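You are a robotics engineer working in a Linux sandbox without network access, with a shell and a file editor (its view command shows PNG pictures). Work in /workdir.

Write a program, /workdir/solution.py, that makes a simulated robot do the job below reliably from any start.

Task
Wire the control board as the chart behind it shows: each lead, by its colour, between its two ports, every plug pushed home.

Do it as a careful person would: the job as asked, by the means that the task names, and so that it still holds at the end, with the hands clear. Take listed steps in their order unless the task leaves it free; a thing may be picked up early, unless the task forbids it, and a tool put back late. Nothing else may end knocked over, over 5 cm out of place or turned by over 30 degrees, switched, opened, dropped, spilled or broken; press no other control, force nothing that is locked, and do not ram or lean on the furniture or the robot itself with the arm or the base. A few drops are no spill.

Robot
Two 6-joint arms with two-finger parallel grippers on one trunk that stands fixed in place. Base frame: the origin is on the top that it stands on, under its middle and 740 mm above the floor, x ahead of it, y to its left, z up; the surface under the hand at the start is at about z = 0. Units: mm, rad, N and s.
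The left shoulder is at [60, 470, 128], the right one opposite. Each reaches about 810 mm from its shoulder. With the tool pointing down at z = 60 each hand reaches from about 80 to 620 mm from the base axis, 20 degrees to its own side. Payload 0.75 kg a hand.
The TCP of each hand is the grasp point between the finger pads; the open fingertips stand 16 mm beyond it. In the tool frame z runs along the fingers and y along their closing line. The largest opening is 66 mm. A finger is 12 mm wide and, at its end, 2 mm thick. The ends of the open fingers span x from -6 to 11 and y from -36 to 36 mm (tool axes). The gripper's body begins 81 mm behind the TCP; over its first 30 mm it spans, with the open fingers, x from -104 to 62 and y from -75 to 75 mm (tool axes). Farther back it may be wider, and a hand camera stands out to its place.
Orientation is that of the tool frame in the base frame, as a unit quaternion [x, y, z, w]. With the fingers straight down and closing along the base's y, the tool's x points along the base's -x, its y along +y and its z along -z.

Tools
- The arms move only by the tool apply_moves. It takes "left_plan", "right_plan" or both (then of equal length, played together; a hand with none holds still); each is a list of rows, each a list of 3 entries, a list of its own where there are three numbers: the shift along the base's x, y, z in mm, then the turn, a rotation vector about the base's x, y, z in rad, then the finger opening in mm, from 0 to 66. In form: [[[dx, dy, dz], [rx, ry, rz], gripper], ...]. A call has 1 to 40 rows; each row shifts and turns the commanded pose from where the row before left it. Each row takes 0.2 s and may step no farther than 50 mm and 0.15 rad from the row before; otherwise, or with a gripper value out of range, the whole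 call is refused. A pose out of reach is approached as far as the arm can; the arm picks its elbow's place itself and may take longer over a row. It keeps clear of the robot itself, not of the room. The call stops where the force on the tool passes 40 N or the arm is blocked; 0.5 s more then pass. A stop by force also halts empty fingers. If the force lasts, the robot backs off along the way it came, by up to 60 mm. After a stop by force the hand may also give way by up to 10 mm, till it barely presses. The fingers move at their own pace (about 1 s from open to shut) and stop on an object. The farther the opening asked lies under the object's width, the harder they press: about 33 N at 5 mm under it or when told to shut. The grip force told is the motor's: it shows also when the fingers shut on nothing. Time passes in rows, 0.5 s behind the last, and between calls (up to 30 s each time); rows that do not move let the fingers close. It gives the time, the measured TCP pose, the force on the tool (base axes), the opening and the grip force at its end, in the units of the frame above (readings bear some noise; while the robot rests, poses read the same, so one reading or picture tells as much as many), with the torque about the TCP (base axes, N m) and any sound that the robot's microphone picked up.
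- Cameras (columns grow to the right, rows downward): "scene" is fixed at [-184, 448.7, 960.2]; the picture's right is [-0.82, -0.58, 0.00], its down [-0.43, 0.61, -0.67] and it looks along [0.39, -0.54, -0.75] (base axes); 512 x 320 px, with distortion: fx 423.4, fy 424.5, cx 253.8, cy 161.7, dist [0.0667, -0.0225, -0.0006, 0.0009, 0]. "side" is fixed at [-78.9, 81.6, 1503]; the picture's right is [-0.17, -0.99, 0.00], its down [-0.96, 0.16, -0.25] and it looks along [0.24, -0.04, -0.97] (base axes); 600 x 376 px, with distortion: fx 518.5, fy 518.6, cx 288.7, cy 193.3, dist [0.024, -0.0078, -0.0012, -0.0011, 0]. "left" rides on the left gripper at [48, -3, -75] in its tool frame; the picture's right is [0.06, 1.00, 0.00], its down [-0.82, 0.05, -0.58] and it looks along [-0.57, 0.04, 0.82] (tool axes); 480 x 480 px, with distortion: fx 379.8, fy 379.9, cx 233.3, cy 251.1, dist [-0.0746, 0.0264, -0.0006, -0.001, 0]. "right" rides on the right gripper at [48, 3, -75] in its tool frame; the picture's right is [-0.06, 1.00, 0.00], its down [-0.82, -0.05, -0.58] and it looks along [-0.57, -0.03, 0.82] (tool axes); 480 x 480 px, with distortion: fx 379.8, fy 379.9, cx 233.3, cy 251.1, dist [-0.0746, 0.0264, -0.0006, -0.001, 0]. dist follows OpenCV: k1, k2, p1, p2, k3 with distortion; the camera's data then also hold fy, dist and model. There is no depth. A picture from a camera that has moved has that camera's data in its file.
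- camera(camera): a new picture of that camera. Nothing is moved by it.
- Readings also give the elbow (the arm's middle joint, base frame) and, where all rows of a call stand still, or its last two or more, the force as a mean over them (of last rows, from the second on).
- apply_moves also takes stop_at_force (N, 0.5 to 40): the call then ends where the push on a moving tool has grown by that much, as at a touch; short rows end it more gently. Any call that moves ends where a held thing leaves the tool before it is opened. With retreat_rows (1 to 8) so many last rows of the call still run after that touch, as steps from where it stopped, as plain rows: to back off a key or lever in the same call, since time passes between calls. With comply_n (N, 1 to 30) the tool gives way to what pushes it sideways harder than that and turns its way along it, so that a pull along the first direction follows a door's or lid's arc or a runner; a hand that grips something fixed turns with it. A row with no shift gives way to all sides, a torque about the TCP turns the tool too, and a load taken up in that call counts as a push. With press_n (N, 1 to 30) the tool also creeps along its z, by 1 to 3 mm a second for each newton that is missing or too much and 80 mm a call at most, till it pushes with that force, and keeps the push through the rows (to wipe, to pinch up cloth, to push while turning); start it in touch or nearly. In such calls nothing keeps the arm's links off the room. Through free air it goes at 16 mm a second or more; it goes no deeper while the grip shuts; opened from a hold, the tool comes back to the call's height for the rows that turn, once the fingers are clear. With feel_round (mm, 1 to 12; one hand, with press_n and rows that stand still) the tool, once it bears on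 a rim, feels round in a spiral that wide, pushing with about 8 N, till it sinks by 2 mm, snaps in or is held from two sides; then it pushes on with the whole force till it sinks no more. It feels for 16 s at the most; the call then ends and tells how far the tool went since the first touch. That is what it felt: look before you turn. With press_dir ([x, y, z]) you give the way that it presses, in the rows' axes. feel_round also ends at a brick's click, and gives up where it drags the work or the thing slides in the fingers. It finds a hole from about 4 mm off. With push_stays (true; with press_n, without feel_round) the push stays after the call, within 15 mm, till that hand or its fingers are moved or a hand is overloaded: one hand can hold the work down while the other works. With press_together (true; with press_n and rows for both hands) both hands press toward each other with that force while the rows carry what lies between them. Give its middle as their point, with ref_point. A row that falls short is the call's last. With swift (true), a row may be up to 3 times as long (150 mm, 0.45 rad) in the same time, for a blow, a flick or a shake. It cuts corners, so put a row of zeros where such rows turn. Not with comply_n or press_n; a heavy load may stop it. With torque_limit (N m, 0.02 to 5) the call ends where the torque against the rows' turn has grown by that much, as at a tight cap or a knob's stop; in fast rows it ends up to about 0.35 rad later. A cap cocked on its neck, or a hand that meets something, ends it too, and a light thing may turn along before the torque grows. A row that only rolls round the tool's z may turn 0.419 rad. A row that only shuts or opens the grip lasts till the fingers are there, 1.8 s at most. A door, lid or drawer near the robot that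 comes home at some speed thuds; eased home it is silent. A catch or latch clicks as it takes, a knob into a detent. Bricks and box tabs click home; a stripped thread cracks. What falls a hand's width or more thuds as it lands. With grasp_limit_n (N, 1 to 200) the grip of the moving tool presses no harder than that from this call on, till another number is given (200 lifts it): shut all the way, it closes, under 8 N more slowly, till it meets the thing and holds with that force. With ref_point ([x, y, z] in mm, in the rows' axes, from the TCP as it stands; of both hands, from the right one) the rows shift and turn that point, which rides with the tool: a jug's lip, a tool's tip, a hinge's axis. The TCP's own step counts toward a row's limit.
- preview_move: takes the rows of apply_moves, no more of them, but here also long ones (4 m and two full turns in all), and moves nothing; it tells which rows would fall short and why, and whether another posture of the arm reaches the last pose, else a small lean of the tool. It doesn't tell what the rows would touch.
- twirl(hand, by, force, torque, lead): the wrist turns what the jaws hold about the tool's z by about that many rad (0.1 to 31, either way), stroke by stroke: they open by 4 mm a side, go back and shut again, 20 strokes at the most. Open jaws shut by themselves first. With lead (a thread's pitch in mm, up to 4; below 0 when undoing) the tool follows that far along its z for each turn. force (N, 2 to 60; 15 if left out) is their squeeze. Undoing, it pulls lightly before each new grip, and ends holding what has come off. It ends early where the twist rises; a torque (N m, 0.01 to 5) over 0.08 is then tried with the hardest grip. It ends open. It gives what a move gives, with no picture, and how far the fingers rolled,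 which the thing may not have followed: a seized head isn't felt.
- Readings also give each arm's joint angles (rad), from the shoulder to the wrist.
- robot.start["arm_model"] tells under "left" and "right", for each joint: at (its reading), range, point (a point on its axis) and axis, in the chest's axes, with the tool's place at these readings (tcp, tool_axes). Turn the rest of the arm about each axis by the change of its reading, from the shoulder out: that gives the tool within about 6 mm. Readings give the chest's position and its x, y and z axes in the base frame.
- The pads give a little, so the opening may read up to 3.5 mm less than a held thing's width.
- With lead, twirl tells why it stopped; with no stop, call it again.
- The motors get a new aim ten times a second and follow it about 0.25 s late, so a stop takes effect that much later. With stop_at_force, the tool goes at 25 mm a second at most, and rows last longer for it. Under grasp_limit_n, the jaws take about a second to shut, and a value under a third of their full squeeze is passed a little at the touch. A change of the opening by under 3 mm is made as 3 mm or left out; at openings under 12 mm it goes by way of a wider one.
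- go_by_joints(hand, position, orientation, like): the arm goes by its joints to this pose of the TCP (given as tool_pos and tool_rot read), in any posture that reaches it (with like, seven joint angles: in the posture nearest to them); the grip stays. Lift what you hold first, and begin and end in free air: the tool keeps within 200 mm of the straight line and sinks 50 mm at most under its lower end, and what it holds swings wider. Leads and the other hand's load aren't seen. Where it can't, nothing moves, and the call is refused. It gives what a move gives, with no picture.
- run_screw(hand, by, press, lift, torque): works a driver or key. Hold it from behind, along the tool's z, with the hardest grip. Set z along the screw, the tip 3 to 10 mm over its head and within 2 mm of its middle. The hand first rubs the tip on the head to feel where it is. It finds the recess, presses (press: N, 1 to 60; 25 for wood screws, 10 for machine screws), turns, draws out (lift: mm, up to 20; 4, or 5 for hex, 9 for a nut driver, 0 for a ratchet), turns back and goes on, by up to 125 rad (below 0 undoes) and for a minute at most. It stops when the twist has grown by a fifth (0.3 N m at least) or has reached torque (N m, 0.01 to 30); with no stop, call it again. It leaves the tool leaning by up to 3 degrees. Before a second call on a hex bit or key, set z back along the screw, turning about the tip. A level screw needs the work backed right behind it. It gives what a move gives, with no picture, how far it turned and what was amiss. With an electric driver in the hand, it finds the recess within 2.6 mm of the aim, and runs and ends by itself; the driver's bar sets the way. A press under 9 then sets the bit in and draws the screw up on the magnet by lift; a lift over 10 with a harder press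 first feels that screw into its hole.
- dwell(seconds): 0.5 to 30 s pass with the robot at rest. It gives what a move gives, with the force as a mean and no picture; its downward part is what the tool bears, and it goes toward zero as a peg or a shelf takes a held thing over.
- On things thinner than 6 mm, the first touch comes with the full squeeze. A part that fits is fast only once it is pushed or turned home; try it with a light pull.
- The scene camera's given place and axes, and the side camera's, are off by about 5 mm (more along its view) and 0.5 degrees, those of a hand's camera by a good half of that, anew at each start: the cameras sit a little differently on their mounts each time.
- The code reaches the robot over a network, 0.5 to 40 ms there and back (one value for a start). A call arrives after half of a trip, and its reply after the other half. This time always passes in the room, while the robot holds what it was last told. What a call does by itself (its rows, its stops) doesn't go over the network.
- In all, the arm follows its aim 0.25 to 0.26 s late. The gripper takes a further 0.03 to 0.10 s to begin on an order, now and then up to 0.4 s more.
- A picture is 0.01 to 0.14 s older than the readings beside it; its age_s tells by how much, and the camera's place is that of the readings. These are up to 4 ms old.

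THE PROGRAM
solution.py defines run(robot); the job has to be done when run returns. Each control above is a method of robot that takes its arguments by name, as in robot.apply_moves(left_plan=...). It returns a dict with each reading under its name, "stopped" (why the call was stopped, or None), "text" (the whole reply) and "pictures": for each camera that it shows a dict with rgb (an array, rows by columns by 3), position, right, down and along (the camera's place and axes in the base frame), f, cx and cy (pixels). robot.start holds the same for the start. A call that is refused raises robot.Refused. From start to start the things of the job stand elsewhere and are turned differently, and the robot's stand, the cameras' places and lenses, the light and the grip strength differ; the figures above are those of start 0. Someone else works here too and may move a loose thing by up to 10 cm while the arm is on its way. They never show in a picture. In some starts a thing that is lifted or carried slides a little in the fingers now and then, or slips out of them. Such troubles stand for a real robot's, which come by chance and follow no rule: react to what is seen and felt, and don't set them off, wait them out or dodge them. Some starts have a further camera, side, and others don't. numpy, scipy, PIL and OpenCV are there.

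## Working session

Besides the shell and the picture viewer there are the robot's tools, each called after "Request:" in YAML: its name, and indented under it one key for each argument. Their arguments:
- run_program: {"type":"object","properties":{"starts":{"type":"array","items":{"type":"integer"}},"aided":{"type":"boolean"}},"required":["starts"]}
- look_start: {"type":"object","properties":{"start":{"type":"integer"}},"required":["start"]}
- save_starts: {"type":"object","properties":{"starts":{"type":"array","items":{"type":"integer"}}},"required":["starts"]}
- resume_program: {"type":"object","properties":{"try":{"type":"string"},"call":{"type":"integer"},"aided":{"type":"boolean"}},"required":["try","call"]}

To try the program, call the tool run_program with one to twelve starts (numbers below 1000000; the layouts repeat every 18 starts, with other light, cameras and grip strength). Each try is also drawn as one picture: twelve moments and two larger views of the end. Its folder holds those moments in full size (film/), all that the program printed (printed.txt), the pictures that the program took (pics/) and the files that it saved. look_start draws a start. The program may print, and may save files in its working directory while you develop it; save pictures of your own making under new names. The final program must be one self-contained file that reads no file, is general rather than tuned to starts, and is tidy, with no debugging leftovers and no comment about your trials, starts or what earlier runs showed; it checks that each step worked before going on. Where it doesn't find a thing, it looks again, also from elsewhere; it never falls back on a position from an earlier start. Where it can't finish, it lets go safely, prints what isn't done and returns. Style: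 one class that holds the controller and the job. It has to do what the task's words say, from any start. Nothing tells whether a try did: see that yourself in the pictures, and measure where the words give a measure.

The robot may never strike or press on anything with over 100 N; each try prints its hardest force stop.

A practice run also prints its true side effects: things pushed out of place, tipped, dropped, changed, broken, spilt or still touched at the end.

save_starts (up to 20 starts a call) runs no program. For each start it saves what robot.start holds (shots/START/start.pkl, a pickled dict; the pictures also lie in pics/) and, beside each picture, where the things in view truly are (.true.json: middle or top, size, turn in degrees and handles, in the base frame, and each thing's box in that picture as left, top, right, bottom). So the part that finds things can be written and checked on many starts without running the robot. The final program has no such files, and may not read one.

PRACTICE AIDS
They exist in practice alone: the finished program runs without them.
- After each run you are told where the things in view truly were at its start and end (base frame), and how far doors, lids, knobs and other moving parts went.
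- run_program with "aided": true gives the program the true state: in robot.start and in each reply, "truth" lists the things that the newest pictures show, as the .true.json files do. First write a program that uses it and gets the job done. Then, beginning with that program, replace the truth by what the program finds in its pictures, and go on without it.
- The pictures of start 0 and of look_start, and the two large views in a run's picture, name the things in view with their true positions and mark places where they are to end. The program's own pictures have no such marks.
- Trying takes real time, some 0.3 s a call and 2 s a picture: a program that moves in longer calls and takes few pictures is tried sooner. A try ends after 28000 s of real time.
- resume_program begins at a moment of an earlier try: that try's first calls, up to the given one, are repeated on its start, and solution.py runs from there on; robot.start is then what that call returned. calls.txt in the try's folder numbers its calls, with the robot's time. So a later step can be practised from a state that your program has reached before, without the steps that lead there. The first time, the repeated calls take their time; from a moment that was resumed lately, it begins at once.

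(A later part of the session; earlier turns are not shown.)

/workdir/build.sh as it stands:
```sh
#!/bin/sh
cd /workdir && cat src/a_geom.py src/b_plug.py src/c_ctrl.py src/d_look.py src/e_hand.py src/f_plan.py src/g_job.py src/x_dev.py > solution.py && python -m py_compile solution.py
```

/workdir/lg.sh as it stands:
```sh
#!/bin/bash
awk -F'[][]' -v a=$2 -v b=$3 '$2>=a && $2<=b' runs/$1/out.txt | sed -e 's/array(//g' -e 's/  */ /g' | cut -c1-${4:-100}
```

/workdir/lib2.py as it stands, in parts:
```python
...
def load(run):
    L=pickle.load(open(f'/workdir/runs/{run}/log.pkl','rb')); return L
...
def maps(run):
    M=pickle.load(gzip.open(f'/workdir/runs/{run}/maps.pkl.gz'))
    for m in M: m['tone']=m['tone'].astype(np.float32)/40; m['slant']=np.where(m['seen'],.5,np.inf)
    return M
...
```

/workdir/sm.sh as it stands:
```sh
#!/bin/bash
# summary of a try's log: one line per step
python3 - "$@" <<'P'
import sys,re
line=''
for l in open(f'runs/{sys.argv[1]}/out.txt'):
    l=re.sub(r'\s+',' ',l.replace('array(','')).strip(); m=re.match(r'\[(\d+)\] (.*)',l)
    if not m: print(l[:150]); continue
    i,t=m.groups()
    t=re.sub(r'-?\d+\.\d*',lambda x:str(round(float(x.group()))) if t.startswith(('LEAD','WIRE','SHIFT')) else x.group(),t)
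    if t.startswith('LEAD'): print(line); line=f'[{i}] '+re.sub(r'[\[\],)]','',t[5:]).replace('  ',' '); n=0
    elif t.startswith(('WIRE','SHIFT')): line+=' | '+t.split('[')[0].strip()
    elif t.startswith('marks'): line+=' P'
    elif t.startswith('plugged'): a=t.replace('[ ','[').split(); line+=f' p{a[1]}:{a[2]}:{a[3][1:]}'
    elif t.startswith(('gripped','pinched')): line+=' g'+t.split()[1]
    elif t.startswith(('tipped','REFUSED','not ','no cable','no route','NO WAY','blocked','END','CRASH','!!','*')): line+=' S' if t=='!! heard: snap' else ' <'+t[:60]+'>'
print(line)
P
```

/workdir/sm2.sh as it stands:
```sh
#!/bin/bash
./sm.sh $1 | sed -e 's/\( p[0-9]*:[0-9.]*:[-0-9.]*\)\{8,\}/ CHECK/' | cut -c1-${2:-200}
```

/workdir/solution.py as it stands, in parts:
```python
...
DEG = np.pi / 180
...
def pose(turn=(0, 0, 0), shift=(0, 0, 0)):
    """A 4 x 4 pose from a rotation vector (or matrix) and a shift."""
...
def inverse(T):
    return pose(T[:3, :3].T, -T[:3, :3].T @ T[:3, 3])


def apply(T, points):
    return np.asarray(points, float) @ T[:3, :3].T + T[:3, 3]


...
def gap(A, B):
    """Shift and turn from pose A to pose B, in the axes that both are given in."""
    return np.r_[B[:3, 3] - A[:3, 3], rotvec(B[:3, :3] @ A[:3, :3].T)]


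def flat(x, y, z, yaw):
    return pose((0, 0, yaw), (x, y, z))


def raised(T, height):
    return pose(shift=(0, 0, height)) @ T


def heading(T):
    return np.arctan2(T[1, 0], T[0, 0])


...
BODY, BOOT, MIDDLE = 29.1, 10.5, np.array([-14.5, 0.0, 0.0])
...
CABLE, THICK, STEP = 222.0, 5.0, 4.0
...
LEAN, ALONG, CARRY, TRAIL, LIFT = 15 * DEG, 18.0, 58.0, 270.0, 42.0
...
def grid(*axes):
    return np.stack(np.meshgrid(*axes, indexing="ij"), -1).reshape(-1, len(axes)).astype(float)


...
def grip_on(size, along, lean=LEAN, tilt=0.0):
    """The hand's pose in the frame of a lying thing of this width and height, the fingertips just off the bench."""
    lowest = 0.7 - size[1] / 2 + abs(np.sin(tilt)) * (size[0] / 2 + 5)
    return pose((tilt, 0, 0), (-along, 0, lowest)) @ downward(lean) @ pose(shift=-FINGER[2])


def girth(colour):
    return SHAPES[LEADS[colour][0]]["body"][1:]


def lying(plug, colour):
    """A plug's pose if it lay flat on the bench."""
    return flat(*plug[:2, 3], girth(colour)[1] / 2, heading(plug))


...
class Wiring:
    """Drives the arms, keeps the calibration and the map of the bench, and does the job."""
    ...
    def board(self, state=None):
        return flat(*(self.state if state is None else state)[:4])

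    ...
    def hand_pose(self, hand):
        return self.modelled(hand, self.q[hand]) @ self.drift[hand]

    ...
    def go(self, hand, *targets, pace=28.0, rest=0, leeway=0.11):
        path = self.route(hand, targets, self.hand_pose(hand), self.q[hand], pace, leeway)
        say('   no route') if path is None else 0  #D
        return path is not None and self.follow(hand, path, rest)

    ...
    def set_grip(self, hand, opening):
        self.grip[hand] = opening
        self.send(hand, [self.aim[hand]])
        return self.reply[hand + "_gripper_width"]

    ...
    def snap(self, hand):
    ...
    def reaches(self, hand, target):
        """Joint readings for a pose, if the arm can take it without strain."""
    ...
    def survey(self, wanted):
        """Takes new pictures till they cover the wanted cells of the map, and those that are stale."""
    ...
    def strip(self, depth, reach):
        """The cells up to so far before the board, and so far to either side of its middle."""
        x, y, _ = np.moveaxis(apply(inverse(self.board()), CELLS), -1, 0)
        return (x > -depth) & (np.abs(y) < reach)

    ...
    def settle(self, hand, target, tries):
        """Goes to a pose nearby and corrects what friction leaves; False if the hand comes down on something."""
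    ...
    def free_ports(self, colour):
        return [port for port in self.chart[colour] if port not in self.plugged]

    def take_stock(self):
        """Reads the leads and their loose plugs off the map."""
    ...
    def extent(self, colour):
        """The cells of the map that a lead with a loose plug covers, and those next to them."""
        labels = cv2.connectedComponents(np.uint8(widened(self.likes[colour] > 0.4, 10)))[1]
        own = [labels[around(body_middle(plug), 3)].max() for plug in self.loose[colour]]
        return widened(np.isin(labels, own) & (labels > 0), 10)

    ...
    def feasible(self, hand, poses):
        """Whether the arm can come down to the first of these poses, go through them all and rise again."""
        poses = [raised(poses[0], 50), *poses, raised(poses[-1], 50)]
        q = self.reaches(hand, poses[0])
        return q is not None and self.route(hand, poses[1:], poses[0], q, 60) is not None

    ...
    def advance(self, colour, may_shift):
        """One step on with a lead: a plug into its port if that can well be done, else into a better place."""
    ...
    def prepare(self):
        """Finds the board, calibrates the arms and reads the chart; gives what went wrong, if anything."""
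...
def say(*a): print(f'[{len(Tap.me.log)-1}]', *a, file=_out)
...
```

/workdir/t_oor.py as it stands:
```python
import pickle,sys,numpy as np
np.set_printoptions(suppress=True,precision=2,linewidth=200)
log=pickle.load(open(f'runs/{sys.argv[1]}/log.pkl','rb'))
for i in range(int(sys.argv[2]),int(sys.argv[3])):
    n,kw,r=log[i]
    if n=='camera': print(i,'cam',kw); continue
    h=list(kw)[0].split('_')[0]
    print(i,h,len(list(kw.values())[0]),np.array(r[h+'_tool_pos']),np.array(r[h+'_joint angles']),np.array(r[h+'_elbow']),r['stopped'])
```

View /workdir/v/a.png

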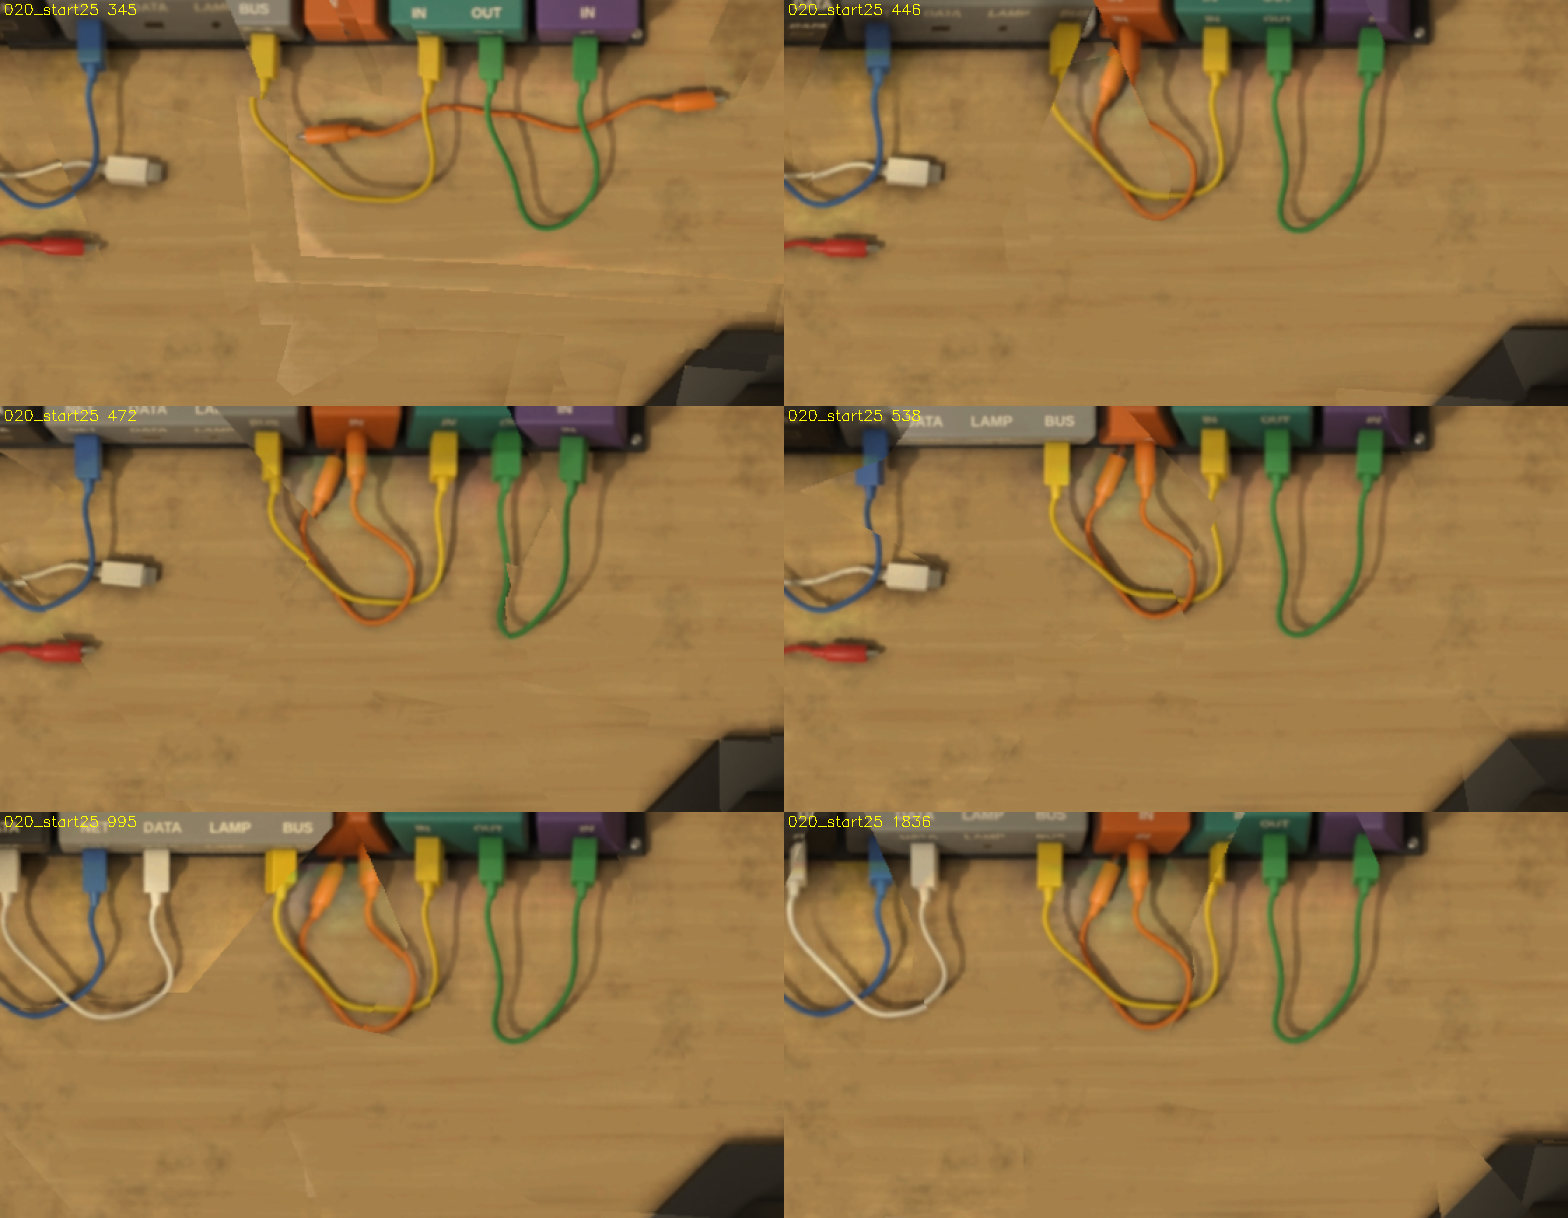

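```bash
cd /workdir && cat > src/e11.py <<'E'


def boot_roll(self, hand, colour, plug, way, span=72, axis=8.0):
    hold = flat(*apply(plug, (-BODY - BOOT - 2, 0, 0))[:2], axis, heading(plug))
    for middle in (0, 10, -10, 18, -18):
        tilt = (middle - way * span / 2) * DEG
        first = hold @ grip_on((THICK, 2 * axis + 2), 5, LEAN, tilt)
        last = raised(hold @ pose((way * span * DEG, 0, 0)) @ inverse(hold) @ first, 5)
        x, _, z = np.vstack([apply(inverse(self.board()) @ T, grid((-104, 62), (-75, 75), (-81, -200))) for T in (first, last)]).T
        if np.all((x < -45) | (z > 70)) and self.feasible(hand, [first, raised(first, 8), raised(last, 3), last]):
            break
    else:
        say('   tipped boot infeasible'); return False
    self.set_grip(hand, 24); self.go(hand, raised(self.hand_pose(hand), 30))
    self.grip[hand] = 15
    self.go(hand, raised(first, 30))
    ok = all(self.settle(hand, first @ pose(shift=(0, 0, -over)), tries) for over, tries in ((15, 2), (0, 3)))
    w = self.set_grip(hand, 0)
    self.snap(hand)
    self.go(hand, raised(first, 8), raised(last, 3), pace=15); self.settle(hand, last, 2)
    self.snap(hand)
    self.set_grip(hand, 16)
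    self.go(hand, last @ pose(shift=(0, 0, -40)))
    say('   tipped boot', way, middle, ok, w)
    self.stale |= self.extent(colour)
    return True

def press_roll(self, hand, colour, plug, way):
    top = lying(plug, colour) @ grip_on(girth(colour), 10, 4 * DEG)
    if self.reaches(hand, top) is None: top = lying(plug, colour) @ grip_on(girth(colour), 12)
    side = pose(shift=way * plug[:3, 1] * [22, 22, 0]) @ top
    self.set_grip(hand, 24); self.go(hand, raised(top, 24)); self.set_grip(hand, 0)
    self.settle(hand, raised(top, 19), 2)
    self.go(hand, raised(top, 11), pace=4, rest=1); a = gap(top, self.hand_pose(hand))[:3], self.reply[hand + '_force']
    self.snap(hand)
    self.go(hand, raised(side, 11), pace=4, rest=1); b = gap(top, self.hand_pose(hand))[:3], self.reply[hand + '_force']
    self.snap(hand)
    self.go(hand, raised(side, 30)); self.grip[hand] = 26
    say('   tipped press', way, a, b)
    self.stale |= self.extent(colour)
    return True

COUNT = {}
def tip2(self, hand, colour, plug):
    width, height = girth(colour)
    if width == height: return False
    w = self.reply[hand + "_gripper_width"]
    edge = abs(w - height + 1.1) < 1.3
    if w > width: return False
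    key = colour, len(self.free_ports(colour))
    c = COUNT.setdefault(key, dict(forced=0, fix=0))
    if not edge:
        if c['forced'] >= 2: return False
        c['forced'] += 1; c['fix'] = 0
        self.tried[colour].clear()
        return boot_roll(self, hand, colour, plug, (-1) ** c['forced'], 80, height / 2)
    c['fix'] += 1
    self.tried[colour].clear()
    way = (-1) ** c['fix']
    if (c['forced'] == 1) == (c['fix'] <= 2): return press_roll(self, hand, colour, plug, way)
    return boot_roll(self, hand, colour, plug, way) or press_roll(self, hand, colour, plug, way)
Wiring.tip_over = tip2
def run2(self):
    self.prepare(); self.survey(self.strip(330, 420)); self.take_stock()
    for colour in sorted(('green', 'yellow', 'blue', 'white'), key=self.urgency)[:3]:
        for k in range(12):
            if self.free_ports(colour) and self.reply['t'] < 1300: self.advance(colour, True)
Wiring.run = run2
E
./build.sh && cat src/e11.py >> solution.py && python -m py_compile solution.py
```

```text
(no output)
```

Request:
run_program:
  starts: [26,29,41]
  aided: true

```text
start 26: the program ran to its end; ended at 503 s after 333 calls; force stops 0; side effects: none; picture: runs/021_start26/film.png
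truly, at the start (base frame, mm): red lead middle [290.0, 134.0, 3.0]; red plug middle [287.0, 265.0, 6.0], turned 1.0 degrees; red plug middle [293.0, 4.0, 6.0], turned -179.0 degrees; blue lead middle [174.0, 92.0, 3.0]; blue plug middle [197.0, 222.0, 7.0], turned -10.0 degrees; blue plug middle [150.0, -39.0, 7.0], turned 170.0 degrees; white lead middle [361.0, 187.0, 3.0]; white plug middle [366.0, 317.0, 6.0], turned -2.0 degrees; white plug middle [355.0, 56.0, 6.0], turned 178.0 degrees; orange lead middle [336.0, -160.0, 4.0]; orange plug middle [354.0, -32.0, 6.0], turned -7.0 degrees; orange plug middle [334.0, -286.0, 7.0], turned -172.0 degrees; yellow lead middle [183.0, -199.0, 3.0]; yellow plug middle [237.0, -77.0, 7.0], turned -24.0 degrees; yellow plug middle [129.0, -320.0, 7.0], turned 156.0 degrees; green lead middle [308.0, -249.0, 4.0]
truly, at the end (base frame, mm): red lead middle [263.0, 99.0, 3.0]; red plug middle [280.0, 229.0, 6.0], turned -12.0 degrees; red plug middle [271.0, -29.0, 6.0], turned -168.0 degrees; blue lead middle [174.0, 92.0, 3.0]; blue plug middle [197.0, 222.0, 7.0], turned -10.0 degrees; blue plug middle [150.0, -39.0, 7.0], turned 170.0 degrees; white lead middle [335.0, 25.0, 17.0]; white plug middle [405.0, 82.0, 24.0], turned -90.0 degrees; white plug middle [406.0, -19.0, 24.0], turned -90.0 degrees; orange lead middle [295.0, -211.0, 4.0]; orange plug middle [312.0, -82.0, 6.0], turned -18.0 degrees; orange plug middle [321.0, -333.0, 7.0], turned -157.0 degrees; yellow lead middle [338.0, -170.0, 18.0]; yellow plug middle [407.0, -103.0, 24.0], turned -90.0 degrees; yellow plug middle [407.0, -221.0, 24.0], turned -90.0 degrees; green lead middle [333.0, -301.0, 14.0]

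start 29: the program ran to its end; ended at 563 s after 395 calls; force stops 0; side effects: none; picture: runs/021_start29/film.png
truly, at the start (base frame, mm): red lead middle [309.0, 215.0, 3.0]; red plug middle [338.0, 342.0, 6.0], turned -13.0 degrees; red plug middle [281.0, 87.0, 6.0], turned 167.0 degrees; blue lead middle [185.0, 112.0, 3.0]; blue plug middle [178.0, 244.0, 7.0], turned 3.0 degrees; blue plug middle [192.0, -21.0, 7.0], turned -177.0 degrees; white lead middle [371.0, 195.0, 3.0]; white plug middle [374.0, 325.0, 6.0], turned -1.0 degrees; white plug middle [368.0, 64.0, 6.0], turned 179.0 degrees; orange lead middle [351.0, -194.0, 3.0]; orange plug middle [336.0, -64.0, 6.0], turned 7.0 degrees; orange plug middle [367.0, -324.0, 6.0], turned -173.0 degrees; yellow lead middle [227.0, -98.0, 3.0]; yellow plug middle [242.0, 34.0, 7.0], turned -7.0 degrees; yellow plug middle [211.0, -230.0, 7.0], turned 173.0 degrees; green lead middle [245.0, -179.0, 3.0]
truly, at the end (base frame, mm): red lead middle [303.0, 217.0, 3.0]; red plug middle [338.0, 343.0, 6.0], turned -16.0 degrees; red plug middle [270.0, 91.0, 6.0], turned 164.0 degrees; blue lead middle [185.0, 112.0, 3.0]; blue plug middle [178.0, 244.0, 7.0], turned 3.0 degrees; blue plug middle [192.0, -21.0, 7.0], turned -177.0 degrees; white lead middle [336.0, 73.0, 15.0]; white plug middle [405.0, 132.0, 24.0], turned -90.0 degrees; white plug middle [405.0, 31.0, 23.0], turned -90.0 degrees; orange lead middle [351.0, -194.0, 3.0]; orange plug middle [336.0, -64.0, 6.0], turned 7.0 degrees; orange plug middle [367.0, -324.0, 6.0], turned -173.0 degrees; yellow lead middle [338.0, -120.0, 17.0]; yellow plug middle [407.0, -53.0, 24.0], turned -90.0 degrees; yellow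 plug middle [408.0, -171.0, 24.0], turned -90.0 degrees; green lead middle [332.0, -250.0, 17.0]

start 41: the program ran to its end; ended at 483 s after 317 calls; force stops 0; side effects: none; picture: runs/021_start41/film.png
truly, at the start (base frame, mm): red lead middle [242.0, 37.0, 3.0]; red plug middle [239.0, 168.0, 6.0], turned 1.0 degrees; red plug middle [246.0, -94.0, 6.0], turned -179.0 degrees; blue lead middle [122.0, -15.0, 3.0]; blue plug middle [164.0, 110.0, 7.0], turned -19.0 degrees; blue plug middle [79.0, -141.0, 7.0], turned 161.0 degrees; white lead middle [294.0, 56.0, 3.0]; white plug middle [285.0, 186.0, 6.0], turned 4.0 degrees; white plug middle [304.0, -74.0, 6.0], turned -176.0 degrees; orange lead middle [323.0, -319.0, 4.0]; orange plug middle [339.0, -188.0, 6.0], turned -3.0 degrees; orange plug middle [324.0, -449.0, 6.0], turned 177.0 degrees; yellow lead middle [288.0, -431.0, 3.0]; yellow plug middle [329.0, -305.0, 7.0], turned -18.0 degrees; yellow plug middle [246.0, -557.0, 7.0], turned 162.0 degrees; green lead middle [202.0, -339.0, 3.0]
truly, at the end (base frame, mm): red lead middle [232.0, 33.0, 3.0]; red plug middle [240.0, 163.0, 6.0], turned -1.0 degrees; red plug middle [206.0, -96.0, 6.0], turned 162.0 degrees; blue lead middle [122.0, -15.0, 3.0]; blue plug middle [164.0, 110.0, 7.0], turned -19.0 degrees; blue plug middle [79.0, -141.0, 7.0], turned 161.0 degrees; white lead middle [286.0, -77.0, 17.0]; white plug middle [355.0, -18.0, 24.0], turned -90.0 degrees; white plug middle [355.0, -119.0, 24.0], turned -90.0 degrees; orange lead middle [307.0, -258.0, 13.0]; orange plug middle [294.0, -127.0, 9.0], turned 79.0 degrees; orange plug middle [306.0, -389.0, 8.0], turned 132.0 degrees; yellow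 lead middle [288.0, -268.0, 17.0]; yellow plug middle [357.0, -203.0, 24.0], turned -91.0 degrees; yellow plug middle [358.0, -321.0, 24.0], turned -90.0 degrees; green lead middle [282.0, -400.0, 17.0]
```

```bash
cd /workdir; for s in 26 29 41; do echo == $s; ./sm2.sh 021_start$s; done
```

```text
== 26

[69] white -65 80 -95 -52 373 85 t 142 | WIRE 103 left 3 0 g15.0 <tipped boot infeasible> P S p3:1.0:0.1
[105] white -58 36 -17 t 201 | WIRE 142 right 5 0 g15.0 <tipped boot infeasible> P P P S p5:0.79:0.2
[170] green -120 -355 -96 -112 -65 90 t 278 | WIRE 44 right 11 0 g15.0 <tipped boot infeasible> P S p11:0.9:0.7
[201] green -110 -73 85 t 319 | WIRE 52 right 10 0 g15.0 <tipped boot infeasible> P S p10:0.89:0.5
[234] yellow -296 -287 -119 -177 -29 61 t 360 | WIRE 92 right 7 0 g15.2 <tipped boot infeasible> P P S p7:1.0:0.4
[279] yellow -252 -187 -143 t 410 | SHIFT 48 right 16 inf g15.2 <tipped boot infeasible>
[295] yellow -178 -224 -95 t 440 | WIRE 51 right 9 0 g15.0 <tipped boot infeasible> P S p9:1.0:0.5 <END t 476.1 snaps 6 [3, 5, 7, 9, 10, 11]>
== 29

[72] white -46 334 85 -53 39 -95 t 150 | WIRE 64 left 5 0 g14.8 <tipped boot infeasible> P P P P S p5:0.85:-0.2
[144] white -91 218 61 t 231 | SHIFT 64 left 5 inf g2.4
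[162] white -163 200 91 t 265 | WIRE 55 left 3 0 g14.9 <tipped boot infeasible> P P S p3:1.0:0.
[211] green -210 -333 -107 -140 -51 73 t 322 | WIRE 51 right 11 0 g14.8 <tipped boot infeasible> P S p11:1.0:0.1
[245] green -167 -94 97 t 366 | WIRE 56 right 10 0 g14.8 <tipped boot infeasible> P P P P S p10:0.89:0.5
[319] yellow -173 35 79 -208 -259 -101 t 448 | WIRE 67 right 9 12 g14.8 <tipped boot infeasible> P S p9:1.0:0.4
[353] yellow -185 -5 103 t 494 | WIRE 63 right 7 0 g14.8 <tipped boot infeasible> P S p7:1.0:0.3 <END t 530.2 snaps 6 [3, 5, 7, 9, 10, 11]>
== 41

[65] white -68 50 -89 -85 345 91 t 133 | WIRE 67 left 3 0 g14.9 <tipped boot infeasible> P P S p3:0.98:0.2
[111] white -62 -65 -53 t 193 | WIRE 44 right 5 0 g14.9 <tipped boot infeasible> P S p5:0.81:0.3
[147] yellow -128 -430 -113 -40 -155 73 t 243 | WIRE 134 right 9 0 g14.9 <tipped boot infeasible> P S p9:1.0:0.5
[184] yellow -16 -101 -5 t 296 | WIRE 68 right 7 0 g14.9 <tipped boot infeasible> P P S p7:1.0:0.4
[228] green -141 -56 79 -197 -340 -107 t 344 | SHIFT 88 right 16 417 g14.9 <tipped boot infeasible>
[244] green -133 77 79 -176 -212 -101 t 381 | WIRE 40 right 11 0 g14.9 <tipped boot infeasible> P S p11:1.0:0.7
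[279] green -178 -101 103 t 427 | WIRE 48 right 10 0 g14.9 <tipped boot infeasible> P S p10:0.89:0. <END t 461.3 snaps 6 [3, 5, 7, 9, 10, 11]>
```

```bash
cd /workdir && cat > src/e11.py <<'E'


def press_roll(self, hand, colour, plug, way, tall, ahead, sink):
    top = lying(plug, colour) @ pose(shift=(0, way * ahead, 0)) @ grip_on(girth(colour), 10, 4 * DEG)
    if self.reaches(hand, top) is None: top = lying(plug, colour) @ pose(shift=(0, way * ahead, 0)) @ grip_on(girth(colour), 12)
    side = pose(shift=way * plug[:3, 1] * [22, 22, 0]) @ top
    self.set_grip(hand, 24); self.go(hand, raised(top, 24)); self.set_grip(hand, 0)
    self.settle(hand, raised(top, tall + 3), 2)
    self.go(hand, raised(top, tall - sink), pace=4, rest=1); a = gap(top, self.hand_pose(hand))[:3], self.reply[hand + '_force']
    self.snap(hand)
    self.go(hand, raised(side, tall - sink), pace=4, rest=1); b = gap(top, self.hand_pose(hand))[:3], self.reply[hand + '_force']
    self.snap(hand)
    self.go(hand, raised(side, 30)); self.grip[hand] = 26
    say('   tipped press', way, tall, ahead, sink, a, b)
    self.stale |= self.extent(colour)
    return True

COUNT = {}
def tip2(self, hand, colour, plug):
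    width, height = girth(colour)
    if width == height: return False
    w = self.reply[hand + "_gripper_width"]
    edge = abs(w - height + 1.1) < 1.3
    if w > width: return False
    key = colour, len(self.free_ports(colour))
    c = COUNT.setdefault(key, dict(forced=0, fix=0))
    if not edge:
        if c['forced'] >= 3: return False
        c['forced'] += 1; c['fix'] = 0
        self.tried[colour].clear()
        return press_roll(self, hand, colour, plug, (-1) ** c['forced'], height, 2, (4, 7, 2.5)[c['forced'] - 1])
    c['fix'] += 1
    self.tried[colour].clear()
    return press_roll(self, hand, colour, plug, (-1) ** c['fix'], width, 0, 5)
Wiring.tip_over = tip2
def run2(self):
    self.prepare(); self.survey(self.strip(330, 420)); self.take_stock()
    for colour in sorted(('green', 'yellow', 'blue', 'white'), key=self.urgency)[:3]:
        for k in range(14):
            if self.free_ports(colour) and self.reply['t'] < 800: self.advance(colour, True)
Wiring.run = run2
E
./build.sh && cat src/e11.py >> solution.py && python -m py_compile solution.py
```

```text
(no output)
```

Request:
run_program:
  starts: [26,29]
  aided: true

```text
start 26: the program ran to its end; ended at 936 s after 495 calls; force stops 3, the hardest at 55 N; side effects: none; picture: runs/022_start26/film.png
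truly, at the start (base frame, mm): red lead middle [290.0, 134.0, 3.0]; red plug middle [287.0, 265.0, 6.0], turned 1.0 degrees; red plug middle [293.0, 4.0, 6.0], turned -179.0 degrees; blue lead middle [174.0, 92.0, 3.0]; blue plug middle [197.0, 222.0, 7.0], turned -10.0 degrees; blue plug middle [150.0, -39.0, 7.0], turned 170.0 degrees; white lead middle [361.0, 187.0, 3.0]; white plug middle [366.0, 317.0, 6.0], turned -2.0 degrees; white plug middle [355.0, 56.0, 6.0], turned 178.0 degrees; orange lead middle [336.0, -160.0, 4.0]; orange plug middle [354.0, -32.0, 6.0], turned -7.0 degrees; orange plug middle [334.0, -286.0, 7.0], turned -172.0 degrees; yellow lead middle [183.0, -199.0, 3.0]; yellow plug middle [237.0, -77.0, 7.0], turned -24.0 degrees; yellow plug middle [129.0, -320.0, 7.0], turned 156.0 degrees; green lead middle [308.0, -249.0, 4.0]
truly, at the end (base frame, mm): red lead middle [281.0, 113.0, 3.0]; red plug middle [285.0, 244.0, 6.0], turned -4.0 degrees; red plug middle [277.0, -18.0, 6.0], turned 178.0 degrees; blue lead middle [174.0, 92.0, 3.0]; blue plug middle [197.0, 222.0, 7.0], turned -10.0 degrees; blue plug middle [150.0, -39.0, 7.0], turned 170.0 degrees; white lead middle [336.0, 24.0, 16.0]; white plug middle [405.0, 82.0, 24.0], turned -90.0 degrees; white plug middle [405.0, -19.0, 24.0], turned -91.0 degrees; orange lead middle [237.0, -417.0, 4.0]; orange plug middle [264.0, -294.0, 6.0], turned -24.0 degrees; orange plug middle [286.0, -515.0, 7.0], turned -128.0 degrees; yellow lead middle [183.0, -199.0, 3.0]; yellow plug middle [237.0, -77.0, 7.0], turned -24.0 degrees; yellow plug middle [129.0, -320.0, 7.0], turned 156.0 degrees; green lead middle [281.0, -451.0, 5.0]

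start 29: the program ran to its end; ended at 838 s after 538 calls; force stops 0; side effects: none; picture: runs/022_start29/film.png
truly, at the start (base frame, mm): red lead middle [309.0, 215.0, 3.0]; red plug middle [338.0, 342.0, 6.0], turned -13.0 degrees; red plug middle [281.0, 87.0, 6.0], turned 167.0 degrees; blue lead middle [185.0, 112.0, 3.0]; blue plug middle [178.0, 244.0, 7.0], turned 3.0 degrees; blue plug middle [192.0, -21.0, 7.0], turned -177.0 degrees; white lead middle [371.0, 195.0, 3.0]; white plug middle [374.0, 325.0, 6.0], turned -1.0 degrees; white plug middle [368.0, 64.0, 6.0], turned 179.0 degrees; orange lead middle [351.0, -194.0, 3.0]; orange plug middle [336.0, -64.0, 6.0], turned 7.0 degrees; orange plug middle [367.0, -324.0, 6.0], turned -173.0 degrees; yellow lead middle [227.0, -98.0, 3.0]; yellow plug middle [242.0, 34.0, 7.0], turned -7.0 degrees; yellow plug middle [211.0, -230.0, 7.0], turned 173.0 degrees; green lead middle [245.0, -179.0, 3.0]
truly, at the end (base frame, mm): red lead middle [305.0, 215.0, 3.0]; red plug middle [337.0, 342.0, 6.0], turned -17.0 degrees; red plug middle [286.0, 87.0, 6.0], turned 176.0 degrees; blue lead middle [185.0, 112.0, 3.0]; blue plug middle [178.0, 244.0, 7.0], turned 3.0 degrees; blue plug middle [192.0, -21.0, 7.0], turned -177.0 degrees; white lead middle [336.0, 73.0, 16.0]; white plug middle [405.0, 132.0, 24.0], turned -89.0 degrees; white plug middle [405.0, 31.0, 24.0], turned -90.0 degrees; orange lead middle [351.0, -194.0, 3.0]; orange plug middle [336.0, -64.0, 6.0], turned 7.0 degrees; orange plug middle [367.0, -324.0, 6.0], turned -173.0 degrees; yellow lead middle [219.0, -95.0, 3.0]; yellow plug middle [242.0, 34.0, 7.0], turned -6.0 degrees; yellow plug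 middle [176.0, -221.0, 7.0], turned 156.0 degrees; green lead middle [319.0, -200.0, 16.0]
```

```bash
cd /workdir && for s in 26 29; do echo == $s; grep -E "gripped|tipped|FORCE|WIRE|SHIFT" runs/022_start$s/out.txt | sed -e 's/array(//g' -e 's/  */ /g' -E -e 's/(gripped [0-9.]*) .*/\1/' -e 's/(WIRE|SHIFT) [0-9]* ([a-z]* [0-9.]*).*/\1 \2/' | tr '\n' ' ' | sed -e 's/\[[0-9]*\] WIRE/\n&/g' -e 's/\[[0-9]*\] SHIFT/\n&/g' | cut -c1-210; echo; done
```

```text
== 26

[69] WIRE left 3 [78] gripped 15.0 [88] tipped press -1 12.0 2 4 ([-0.5, -0.9, 10.8]), [2.1, -1.1, 12.6]) ([18.4, -2.1, 10.9]), [-11.9, 0.7, 14.3]) 
[93] WIRE left 3 [101] gripped 15.0 [111] tipped press 1 12.0 2 7 ([ 1.3, 0.1, 10.6]), [-1.9, 0.5, 20.7]) ([-14.4, 0.5, 10.8]), [8.9, -1.0, 9.2]) 
[116] WIRE left 3 [124] gripped 15.0 [134] tipped press -1 12.0 2 2.5 ([ 0.3, 0.3, 11.3]), [-2.0, 1.3, 9.1]) ([20. , -2.7, 11.4]), [-10.5, 2.8, 10.5]) 
[139] WIRE left 3 [147] gripped 15.0 
[175] WIRE right 5 [186] gripped 15.0 [196] tipped press -1 12.0 2 4 ([-1.9, 0.6, 10.7]), [0.5, 2.6, 10.3]) ([ -5.5, -21.1, 6.6]), [4.9, 8.5, -1.6]) 
[200] WIRE right 5 [211] gripped 15.0 [221] tipped press 1 12.0 2 7 ([ 0.1, -0.1, 10.9]), [0.1, 1.5, 11.3]) ([15.2, 16.3, 11. ]), [-7.2, -10.8, 10.2]) 
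[225] WIRE right 5 [236] gripped 15.0 [246] tipped press -1 12.0 2 2.5 ([-0.7, 0.7, 10.5]), [-0.1, 0.5, 6.1]) ([-13.5, -13.5, 10.7]), [4.5, 7.8, 0.8]) 
[250] WIRE right 5 [261] gripped 15.0 
[288] WIRE right 11 [296] gripped 15.0 [306] tipped press -1 13.0 2 4 ([-0.3, -0.3, 12.1]), [-1.4, -1.4, 13.9]) ([-17.7, 2.2, 9.8]), [5.4, -0.3, 6.6]) 
[309] WIRE right 11 
[313] WIRE right 11 [321] gripped 15.0 [330] tipped press 1 13.0 2 7 ([ 1.1, 1.9, 11.6]), [-6.5, -1.3, 25.9]) ([ 8.9, 15.8, 8.9]), [-11.4, -7.6, 23.1]) [340] !! row 11 (right hand): FORCE at 40 N ;  [376] !! ro
[408] SHIFT right 16.0 [429] !! row 17 (right hand): FORCE at 55 N ;  
[459] WIRE right 10 [470] gripped 15.0 [480] tipped press -1 13.0 2 2.5 ([ 0.3, 0.2, 11.9]), [-1.9, -3.1, 8.1]) ([20.1, -2.8, 12.2]), [-7.5, -0.2, 7.8]) 

== 29

[77] WIRE left 5 [85] gripped 14.8 [95] tipped press -1 12.0 2 4 ([-0.4, -0.8, 10.7]), [2.3, -1.5, 11.9]) ([-20.3, 2.3, 4.6]), [6.2, -7.0, -0.3]) 
[100] WIRE left 5 [110] gripped 14.8 [120] tipped press 1 12.0 2 7 ([ 1.1, -1.1, 11. ]), [-0.3, 0.9, 13.0]) ([19.5, -2.8, -1.4]), [-8.1, 8.1, 2.4]) 
[125] WIRE left 5 [135] gripped 14.8 [145] tipped press -1 12.0 2 2.5 ([-0.6, 0.7, 11.5]), [-1.6, 4.5, 5.1]) ([-21.6, 2. , 5.3]), [6.1, -7.6, 0.2]) 
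[150] WIRE left 5 [158] gripped 14.8 
[186] SHIFT left 5.0 
[204] WIRE left 3 [214] gripped 14.8 [224] tipped press -1 12.0 2 4 ([-0.6, 0.3, 10.4]), [-1.3, 1.5, 13.0]) ([18. , -4.5, 10.8]), [-9.5, 4.8, 13.0]) 
[227] WIRE left 3 [237] gripped 14.9 [247] tipped press 1 12.0 2 7 ([ 0.6, -0.9, 10.6]), [-3.4, 2.8, 23.0]) ([-19.6, -0.1, 5.8]), [1.7, -2.5, 2.4]) 
[251] WIRE left 3 [262] gripped 14.8 [272] tipped press -1 12.0 2 2.5 ([ 0.1, -0.9, 10.8]), [1.2, -0.2, 9.4]) ([19.6, -2.8, 11.4]), [-7.0, 4.0, 7.5]) 
[275] WIRE left 3 [285] gripped 14.8 
[309] WIRE right 11 [319] gripped 14.8 [329] tipped press -1 13.0 2 4 ([ 1. , -0.2, 11.2]), [-1.3, 0.6, 20.3]) ([-18. , 7.4, 11. ]), [5.8, 1.4, 6.6]) 
[337] WIRE right 11 [345] gripped 14.9 [355] tipped press 1 13.0 2 7 ([ 0.4, -0.1, 11.1]), [-1.2, -3.2, 20.5]) ([19.8, -4.9, 1.1]), [-3.2, -4.2, 0.6]) 
[363] WIRE right 11 [372] gripped 11.8 [382] tipped press -1 16.0 0 5 ([ 2. , 1. , 13.6]), [-1.0, -0.5, 12.6]) ([-15.6, 8. , 13.7]), [7.6, 1.6, 10.6]) 
[390] WIRE right 11 [400] gripped 11.9 [410] tipped press 1 16.0 0 5 ([ 0.8, 0.2, 13.6]), [-1.5, -0.9, 15.2]) ([21.5, -5.6, 6.6]), [-4.1, -3.6, 0.3]) 
[418] WIRE right 11 [428] gripped 14.8 [438] tipped press -1 13.0 2 2.5 ([-0.5, -0. , 11.4]), [1.0, 0.6, 3.1]) ([-19.7, 8.2, 11.1]), [2.9, 3.5, -1.8]) 
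[446] WIRE right 11 [456] gripped 14.8 
[481] WIRE right 10 [490] gripped 14.8 [500] tipped press -1 13.0 2 4 ([-0.3, 0.9, 12.3]), [0.1, -0.6, 9.3]) ([16.2, 3.4, 13.1]), [-7.9, -6.1, 8.7]) 
[505] WIRE right 10 [515] gripped 14.8 [525] tipped press 1 13.0 2 7 ([ 1.1, 0.3, 12.4]), [0.2, -0.6, 16.2]) ([-21.6, 3.6, 9.3]), [2.8, 4.3, 1.3]) 
```

```bash
cd /workdir && ./lg.sh 022_start26 326 432 170 | grep -v -E "lying|crept"; python t_oor.py 022_start26 330 343;  python t_oor.py 022_start26 375 378; python t_oor.py 022_start26 428 431; python - <<'E'
import pickle
L=pickle.load(open('/workdir/runs/022_start26/log.pkl','rb'))
for i in (340,376,429): print(L[i][2]['right_force'],L[i][2]['right_torque'],L[i][2]['right_tool_rot'])
E
```

```text
[330] tipped press 1 13.0 2 7 ([ 1.1, 1.9, 11.6]), [-6.5, -1.3, 25.9]) ([ 8.9, 15.8, 8.9]), [-11.4, -7.6, 23.1])
[333] LEAD green [[-185.3, -451.2, -29.4]), [-231.7, -422.1, 144.6])] t 524.9
[333] NO WAY
[335] LEAD green [[-196.7, -323.5, 90.6]), [-222.7, -497.1, -53.4])] t 529.3
[335] NO WAY
[340] !! row 11 (right hand): FORCE at 40 N ; 
[371] LEAD green [[-206.3, -329.7, 96.6])] t 638.6
[371] NO WAY
[376] !! row 11 (right hand): FORCE at 40 N ; 
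[408] LEAD green [[-204.6, -329.1, 90.6])] t 740.2
[408] SHIFT 66 right 16.0 inf [-204.5 -343.6 -101.3 -289. -97. -275.2] 71.99999999999999
[414] pinched 17.2
[429] !! row 17 (right hand): FORCE at 55 N ; 
330 right 1 [ 350.7 -405.2   33.1] [ 0.23  0.01  0.    2.27 -0.03  0.83  0.53] [ 120.9 -456.   427.1] None
331 right 2 [ 351.3 -404.3   80.5] [ 0.23 -0.09  0.    2.19 -0.02  1.    0.51] [  91.9 -462.   432.1] None
332 right 11 [ 301.1 -392.8  244.5] [ 0.25 -0.17  0.    1.73  0.07  1.86  0.29] [  69.1 -468.   434. ] None
333 cam {'camera': 'right'}
334 right 8 [ 241.1 -468.9  241.5] [ 0.01 -0.39  0.    1.95 -0.    1.89  0.02] [   1.9 -471.1  428. ] None
335 cam {'camera': 'right'}
336 right 6 [ 212.8 -423.   240.8] [ 0.22 -0.47  0.    2.01  0.07  1.9   0.23] [ -20.  -488.   423.1] None
337 cam {'camera': 'right'}
338 right 7 [ 252.8 -358.1  240.8] [ 0.42 -0.28  0.    1.85  0.13  1.84  0.44] [  36.9 -480.   432.8] None
339 cam {'camera': 'right'}
340 right 13 [ 211.9 -575.1  243. ] [-0.47 -0.4   0.    1.95 -0.13  1.87 -0.49] [   4.  -442.1  427.1] stopped in row 11 (right hand): the force on the tool passed its limit at 40 N (the readings are from after the stop); the commanded pose is now the measured one
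341 right 12 [ 201.1 -597.1  239.7] [-0.42 -0.52  0.    2.05 -0.3   1.71 -1.24] [ -29.9 -430.   418.1] None
342 cam {'camera': 'right'}
375 cam {'camera': 'right'}
376 right 12 [ 273.9 -576.1  240.7] [-0.37 -0.22  0.    1.8  -0.11  1.84 -0.38] [  53.1 -467.1  434. ] stopped in row 11 (right hand): the force on the tool passed its limit at 40 N (the readings are from after the stop); the commanded pose is now the measured one
377 right 12 [ 270.8 -586.   239.2] [-0.28 -0.32  0.    1.9  -0.28  1.71 -1.09] [  24. -460.  432.] None
428 cam {'camera': 'right'}
429 right 19 [ 246.9 -574.7  246.4] [-0.42 -0.32  0.    1.86 -0.1   1.85 -0.44] [  26.1 -455.   432.2] stopped in row 17 (right hand): the force on the tool passed its limit at 55 N (the readings are from after the stop); the commanded pose is now the measured one
430 right 12 [ 229.6 -602.9  242.2] [-0.4  -0.43  0.    1.98 -0.28  1.7  -1.2 ] [  -6.  -442.1  424.8] None
[-1.2, 1.3, -0.2] [-0.08, -0.24, -0.01] [-0.002, 0.989, 0.006, -0.15]
[0.9, -0.1, 1.0] [-0.04, -0.08, -0.06] [0.004, 0.989, -0.003, -0.148]
[-0.5, 0.8, -0.6] [-0.05, -0.11, -0.04] [-0.001, 0.991, 0.008, -0.135]
```

View /workdir/runs/022_start26/film.png

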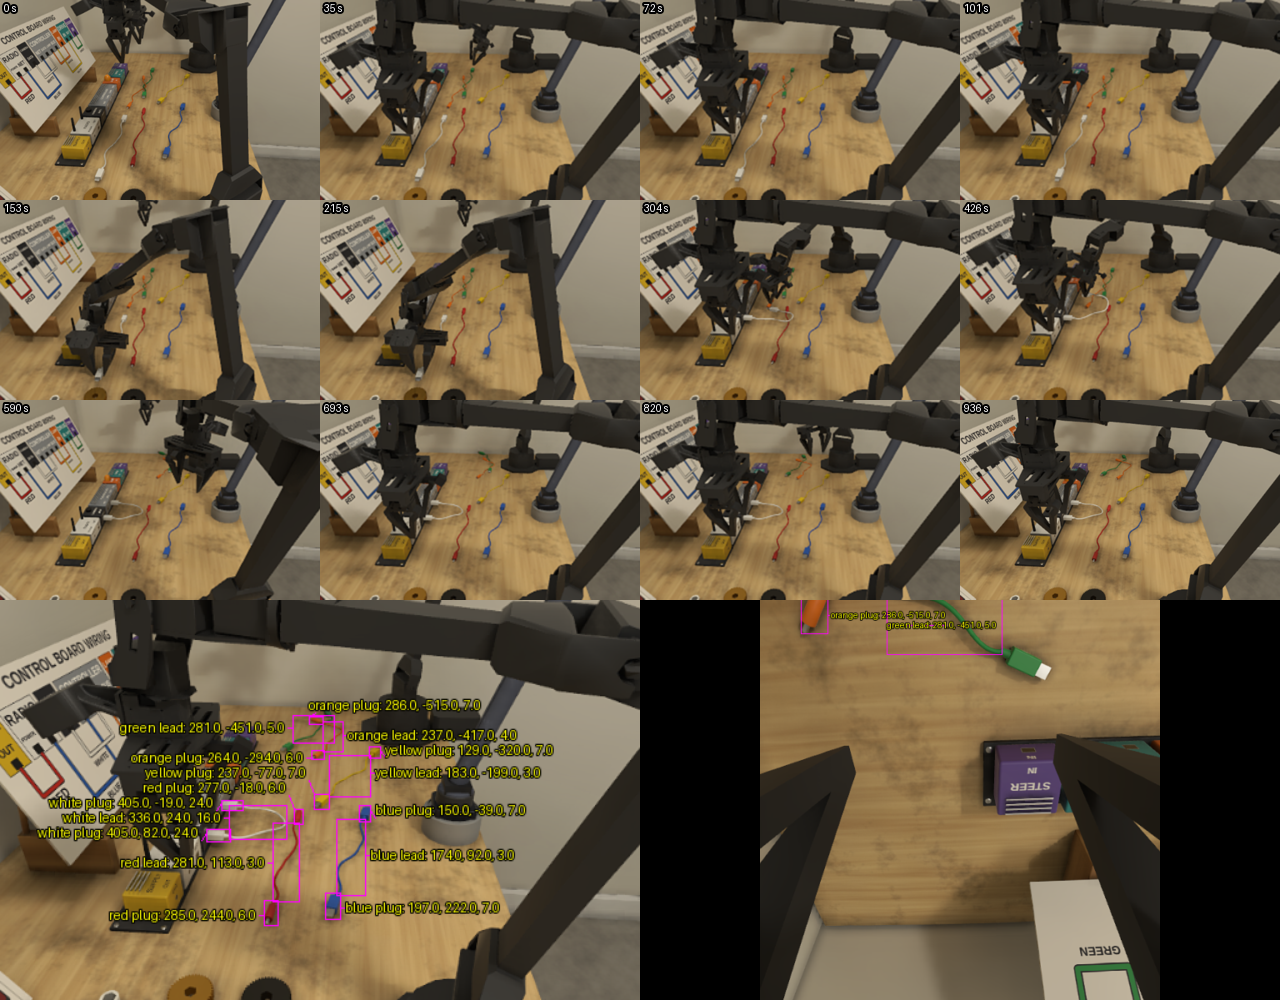

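```bash
cd /workdir && python - <<'E'
from lib2 import *
L=load('022_start26')
def rp(r,h): return pose(Rotation.from_quat(r[h+'_tool_rot']).as_matrix(),r[h+'_tool_pos'])
for i,row in ((340,11),(341,12),(376,11),(377,12),(429,17),(430,12)):
    j=i-1
    while 'right_tool_pos' not in L[j][2]: j-=1
    T=rp(L[j][2],'right'); rows=L[i][1]['right_plan']
    P=T[:3,3]+np.cumsum([r[0] for r in rows],0)
    print(i,len(rows),P[row-3:row+1].round()[:,1],P[-1].round(), np.degrees(heading(rp(L[i][2],'right'))).round())
M=maps('022_start26'); print(M[0]['state'][:4])
# extreme hand places in all earlier runs, against the board
import glob,os
for run in sorted(glob.glob('runs/01[4-8]_*')+glob.glob('runs/02[01]_*')):
    if not os.path.exists(run+'/maps.pkl.gz'): continue
    try: L=pickle.load(open(run+'/log.pkl','rb'))
    except Exception: continue
    b=[r['note']['board'] for n,k,r in L if 'note' in r and 'board' in r['note']][-1]
    lo=min((r['right_tool_pos'][1],r['right_tool_pos'][2]) for n,k,r in L if 'right_tool_pos' in r); hi=max((r['left_tool_pos'][1],r['left_tool_pos'][2]) for n,k,r in L if 'left_tool_pos' in r)
    print(run[5:],round(b[1,3]),round(lo[0]-b[1,3]),round(hi[0]-b[1,3]),end=' | ')
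E
```

```text
340 13 [-580. -607. -607. -607.] [ 204. -607.  242.] -180.0
341 12 [-597. -597. -597.] [ 200. -597.  242.] -135.0
376 12 [-595. -595. -595. -595.] [ 274. -595.  240.] 179.0
377 12 [-586. -586. -586.] [ 270. -586.  242.] -135.0
429 19 [-587. -615. -615. -615.] [ 238. -615.  242.] -180.0
430 12 [-607. -607. -607.] [ 229. -607.  242.] -136.0
[421.78 -43.67   0.    -0.01]
014_start0 -189 -450 660 | 014_start13 -43 -363 754 | 014_start16 -139 -346 841 | 014_start2 -41 -368 695 | 014_start3 -147 -374 850 | 014_start9 8 -476 693 | 015_start10 -40 -457 482 | 015_start3 -147 -379 559 | 015_start5 -144 -428 614 | 015_start9 8 -460 396 | 018_start18 -189 -374 660 | 018_start19 10 -509 473 | 018_start20 -41 -373 515 | 018_start22 -41 -363 515 | 018_start23 -141 -422 611 | 018_start24 -141 -366 546 | 020_start25 -43 -464 528 | 020_start26 -45 -359 519 | 020_start29 2 -509 457 | 020_start41 -142 -445 612 | 021_start26 -45 -409 522 | 021_start29 2 -511 450 | 021_start41 -142 -431 612 | 
```

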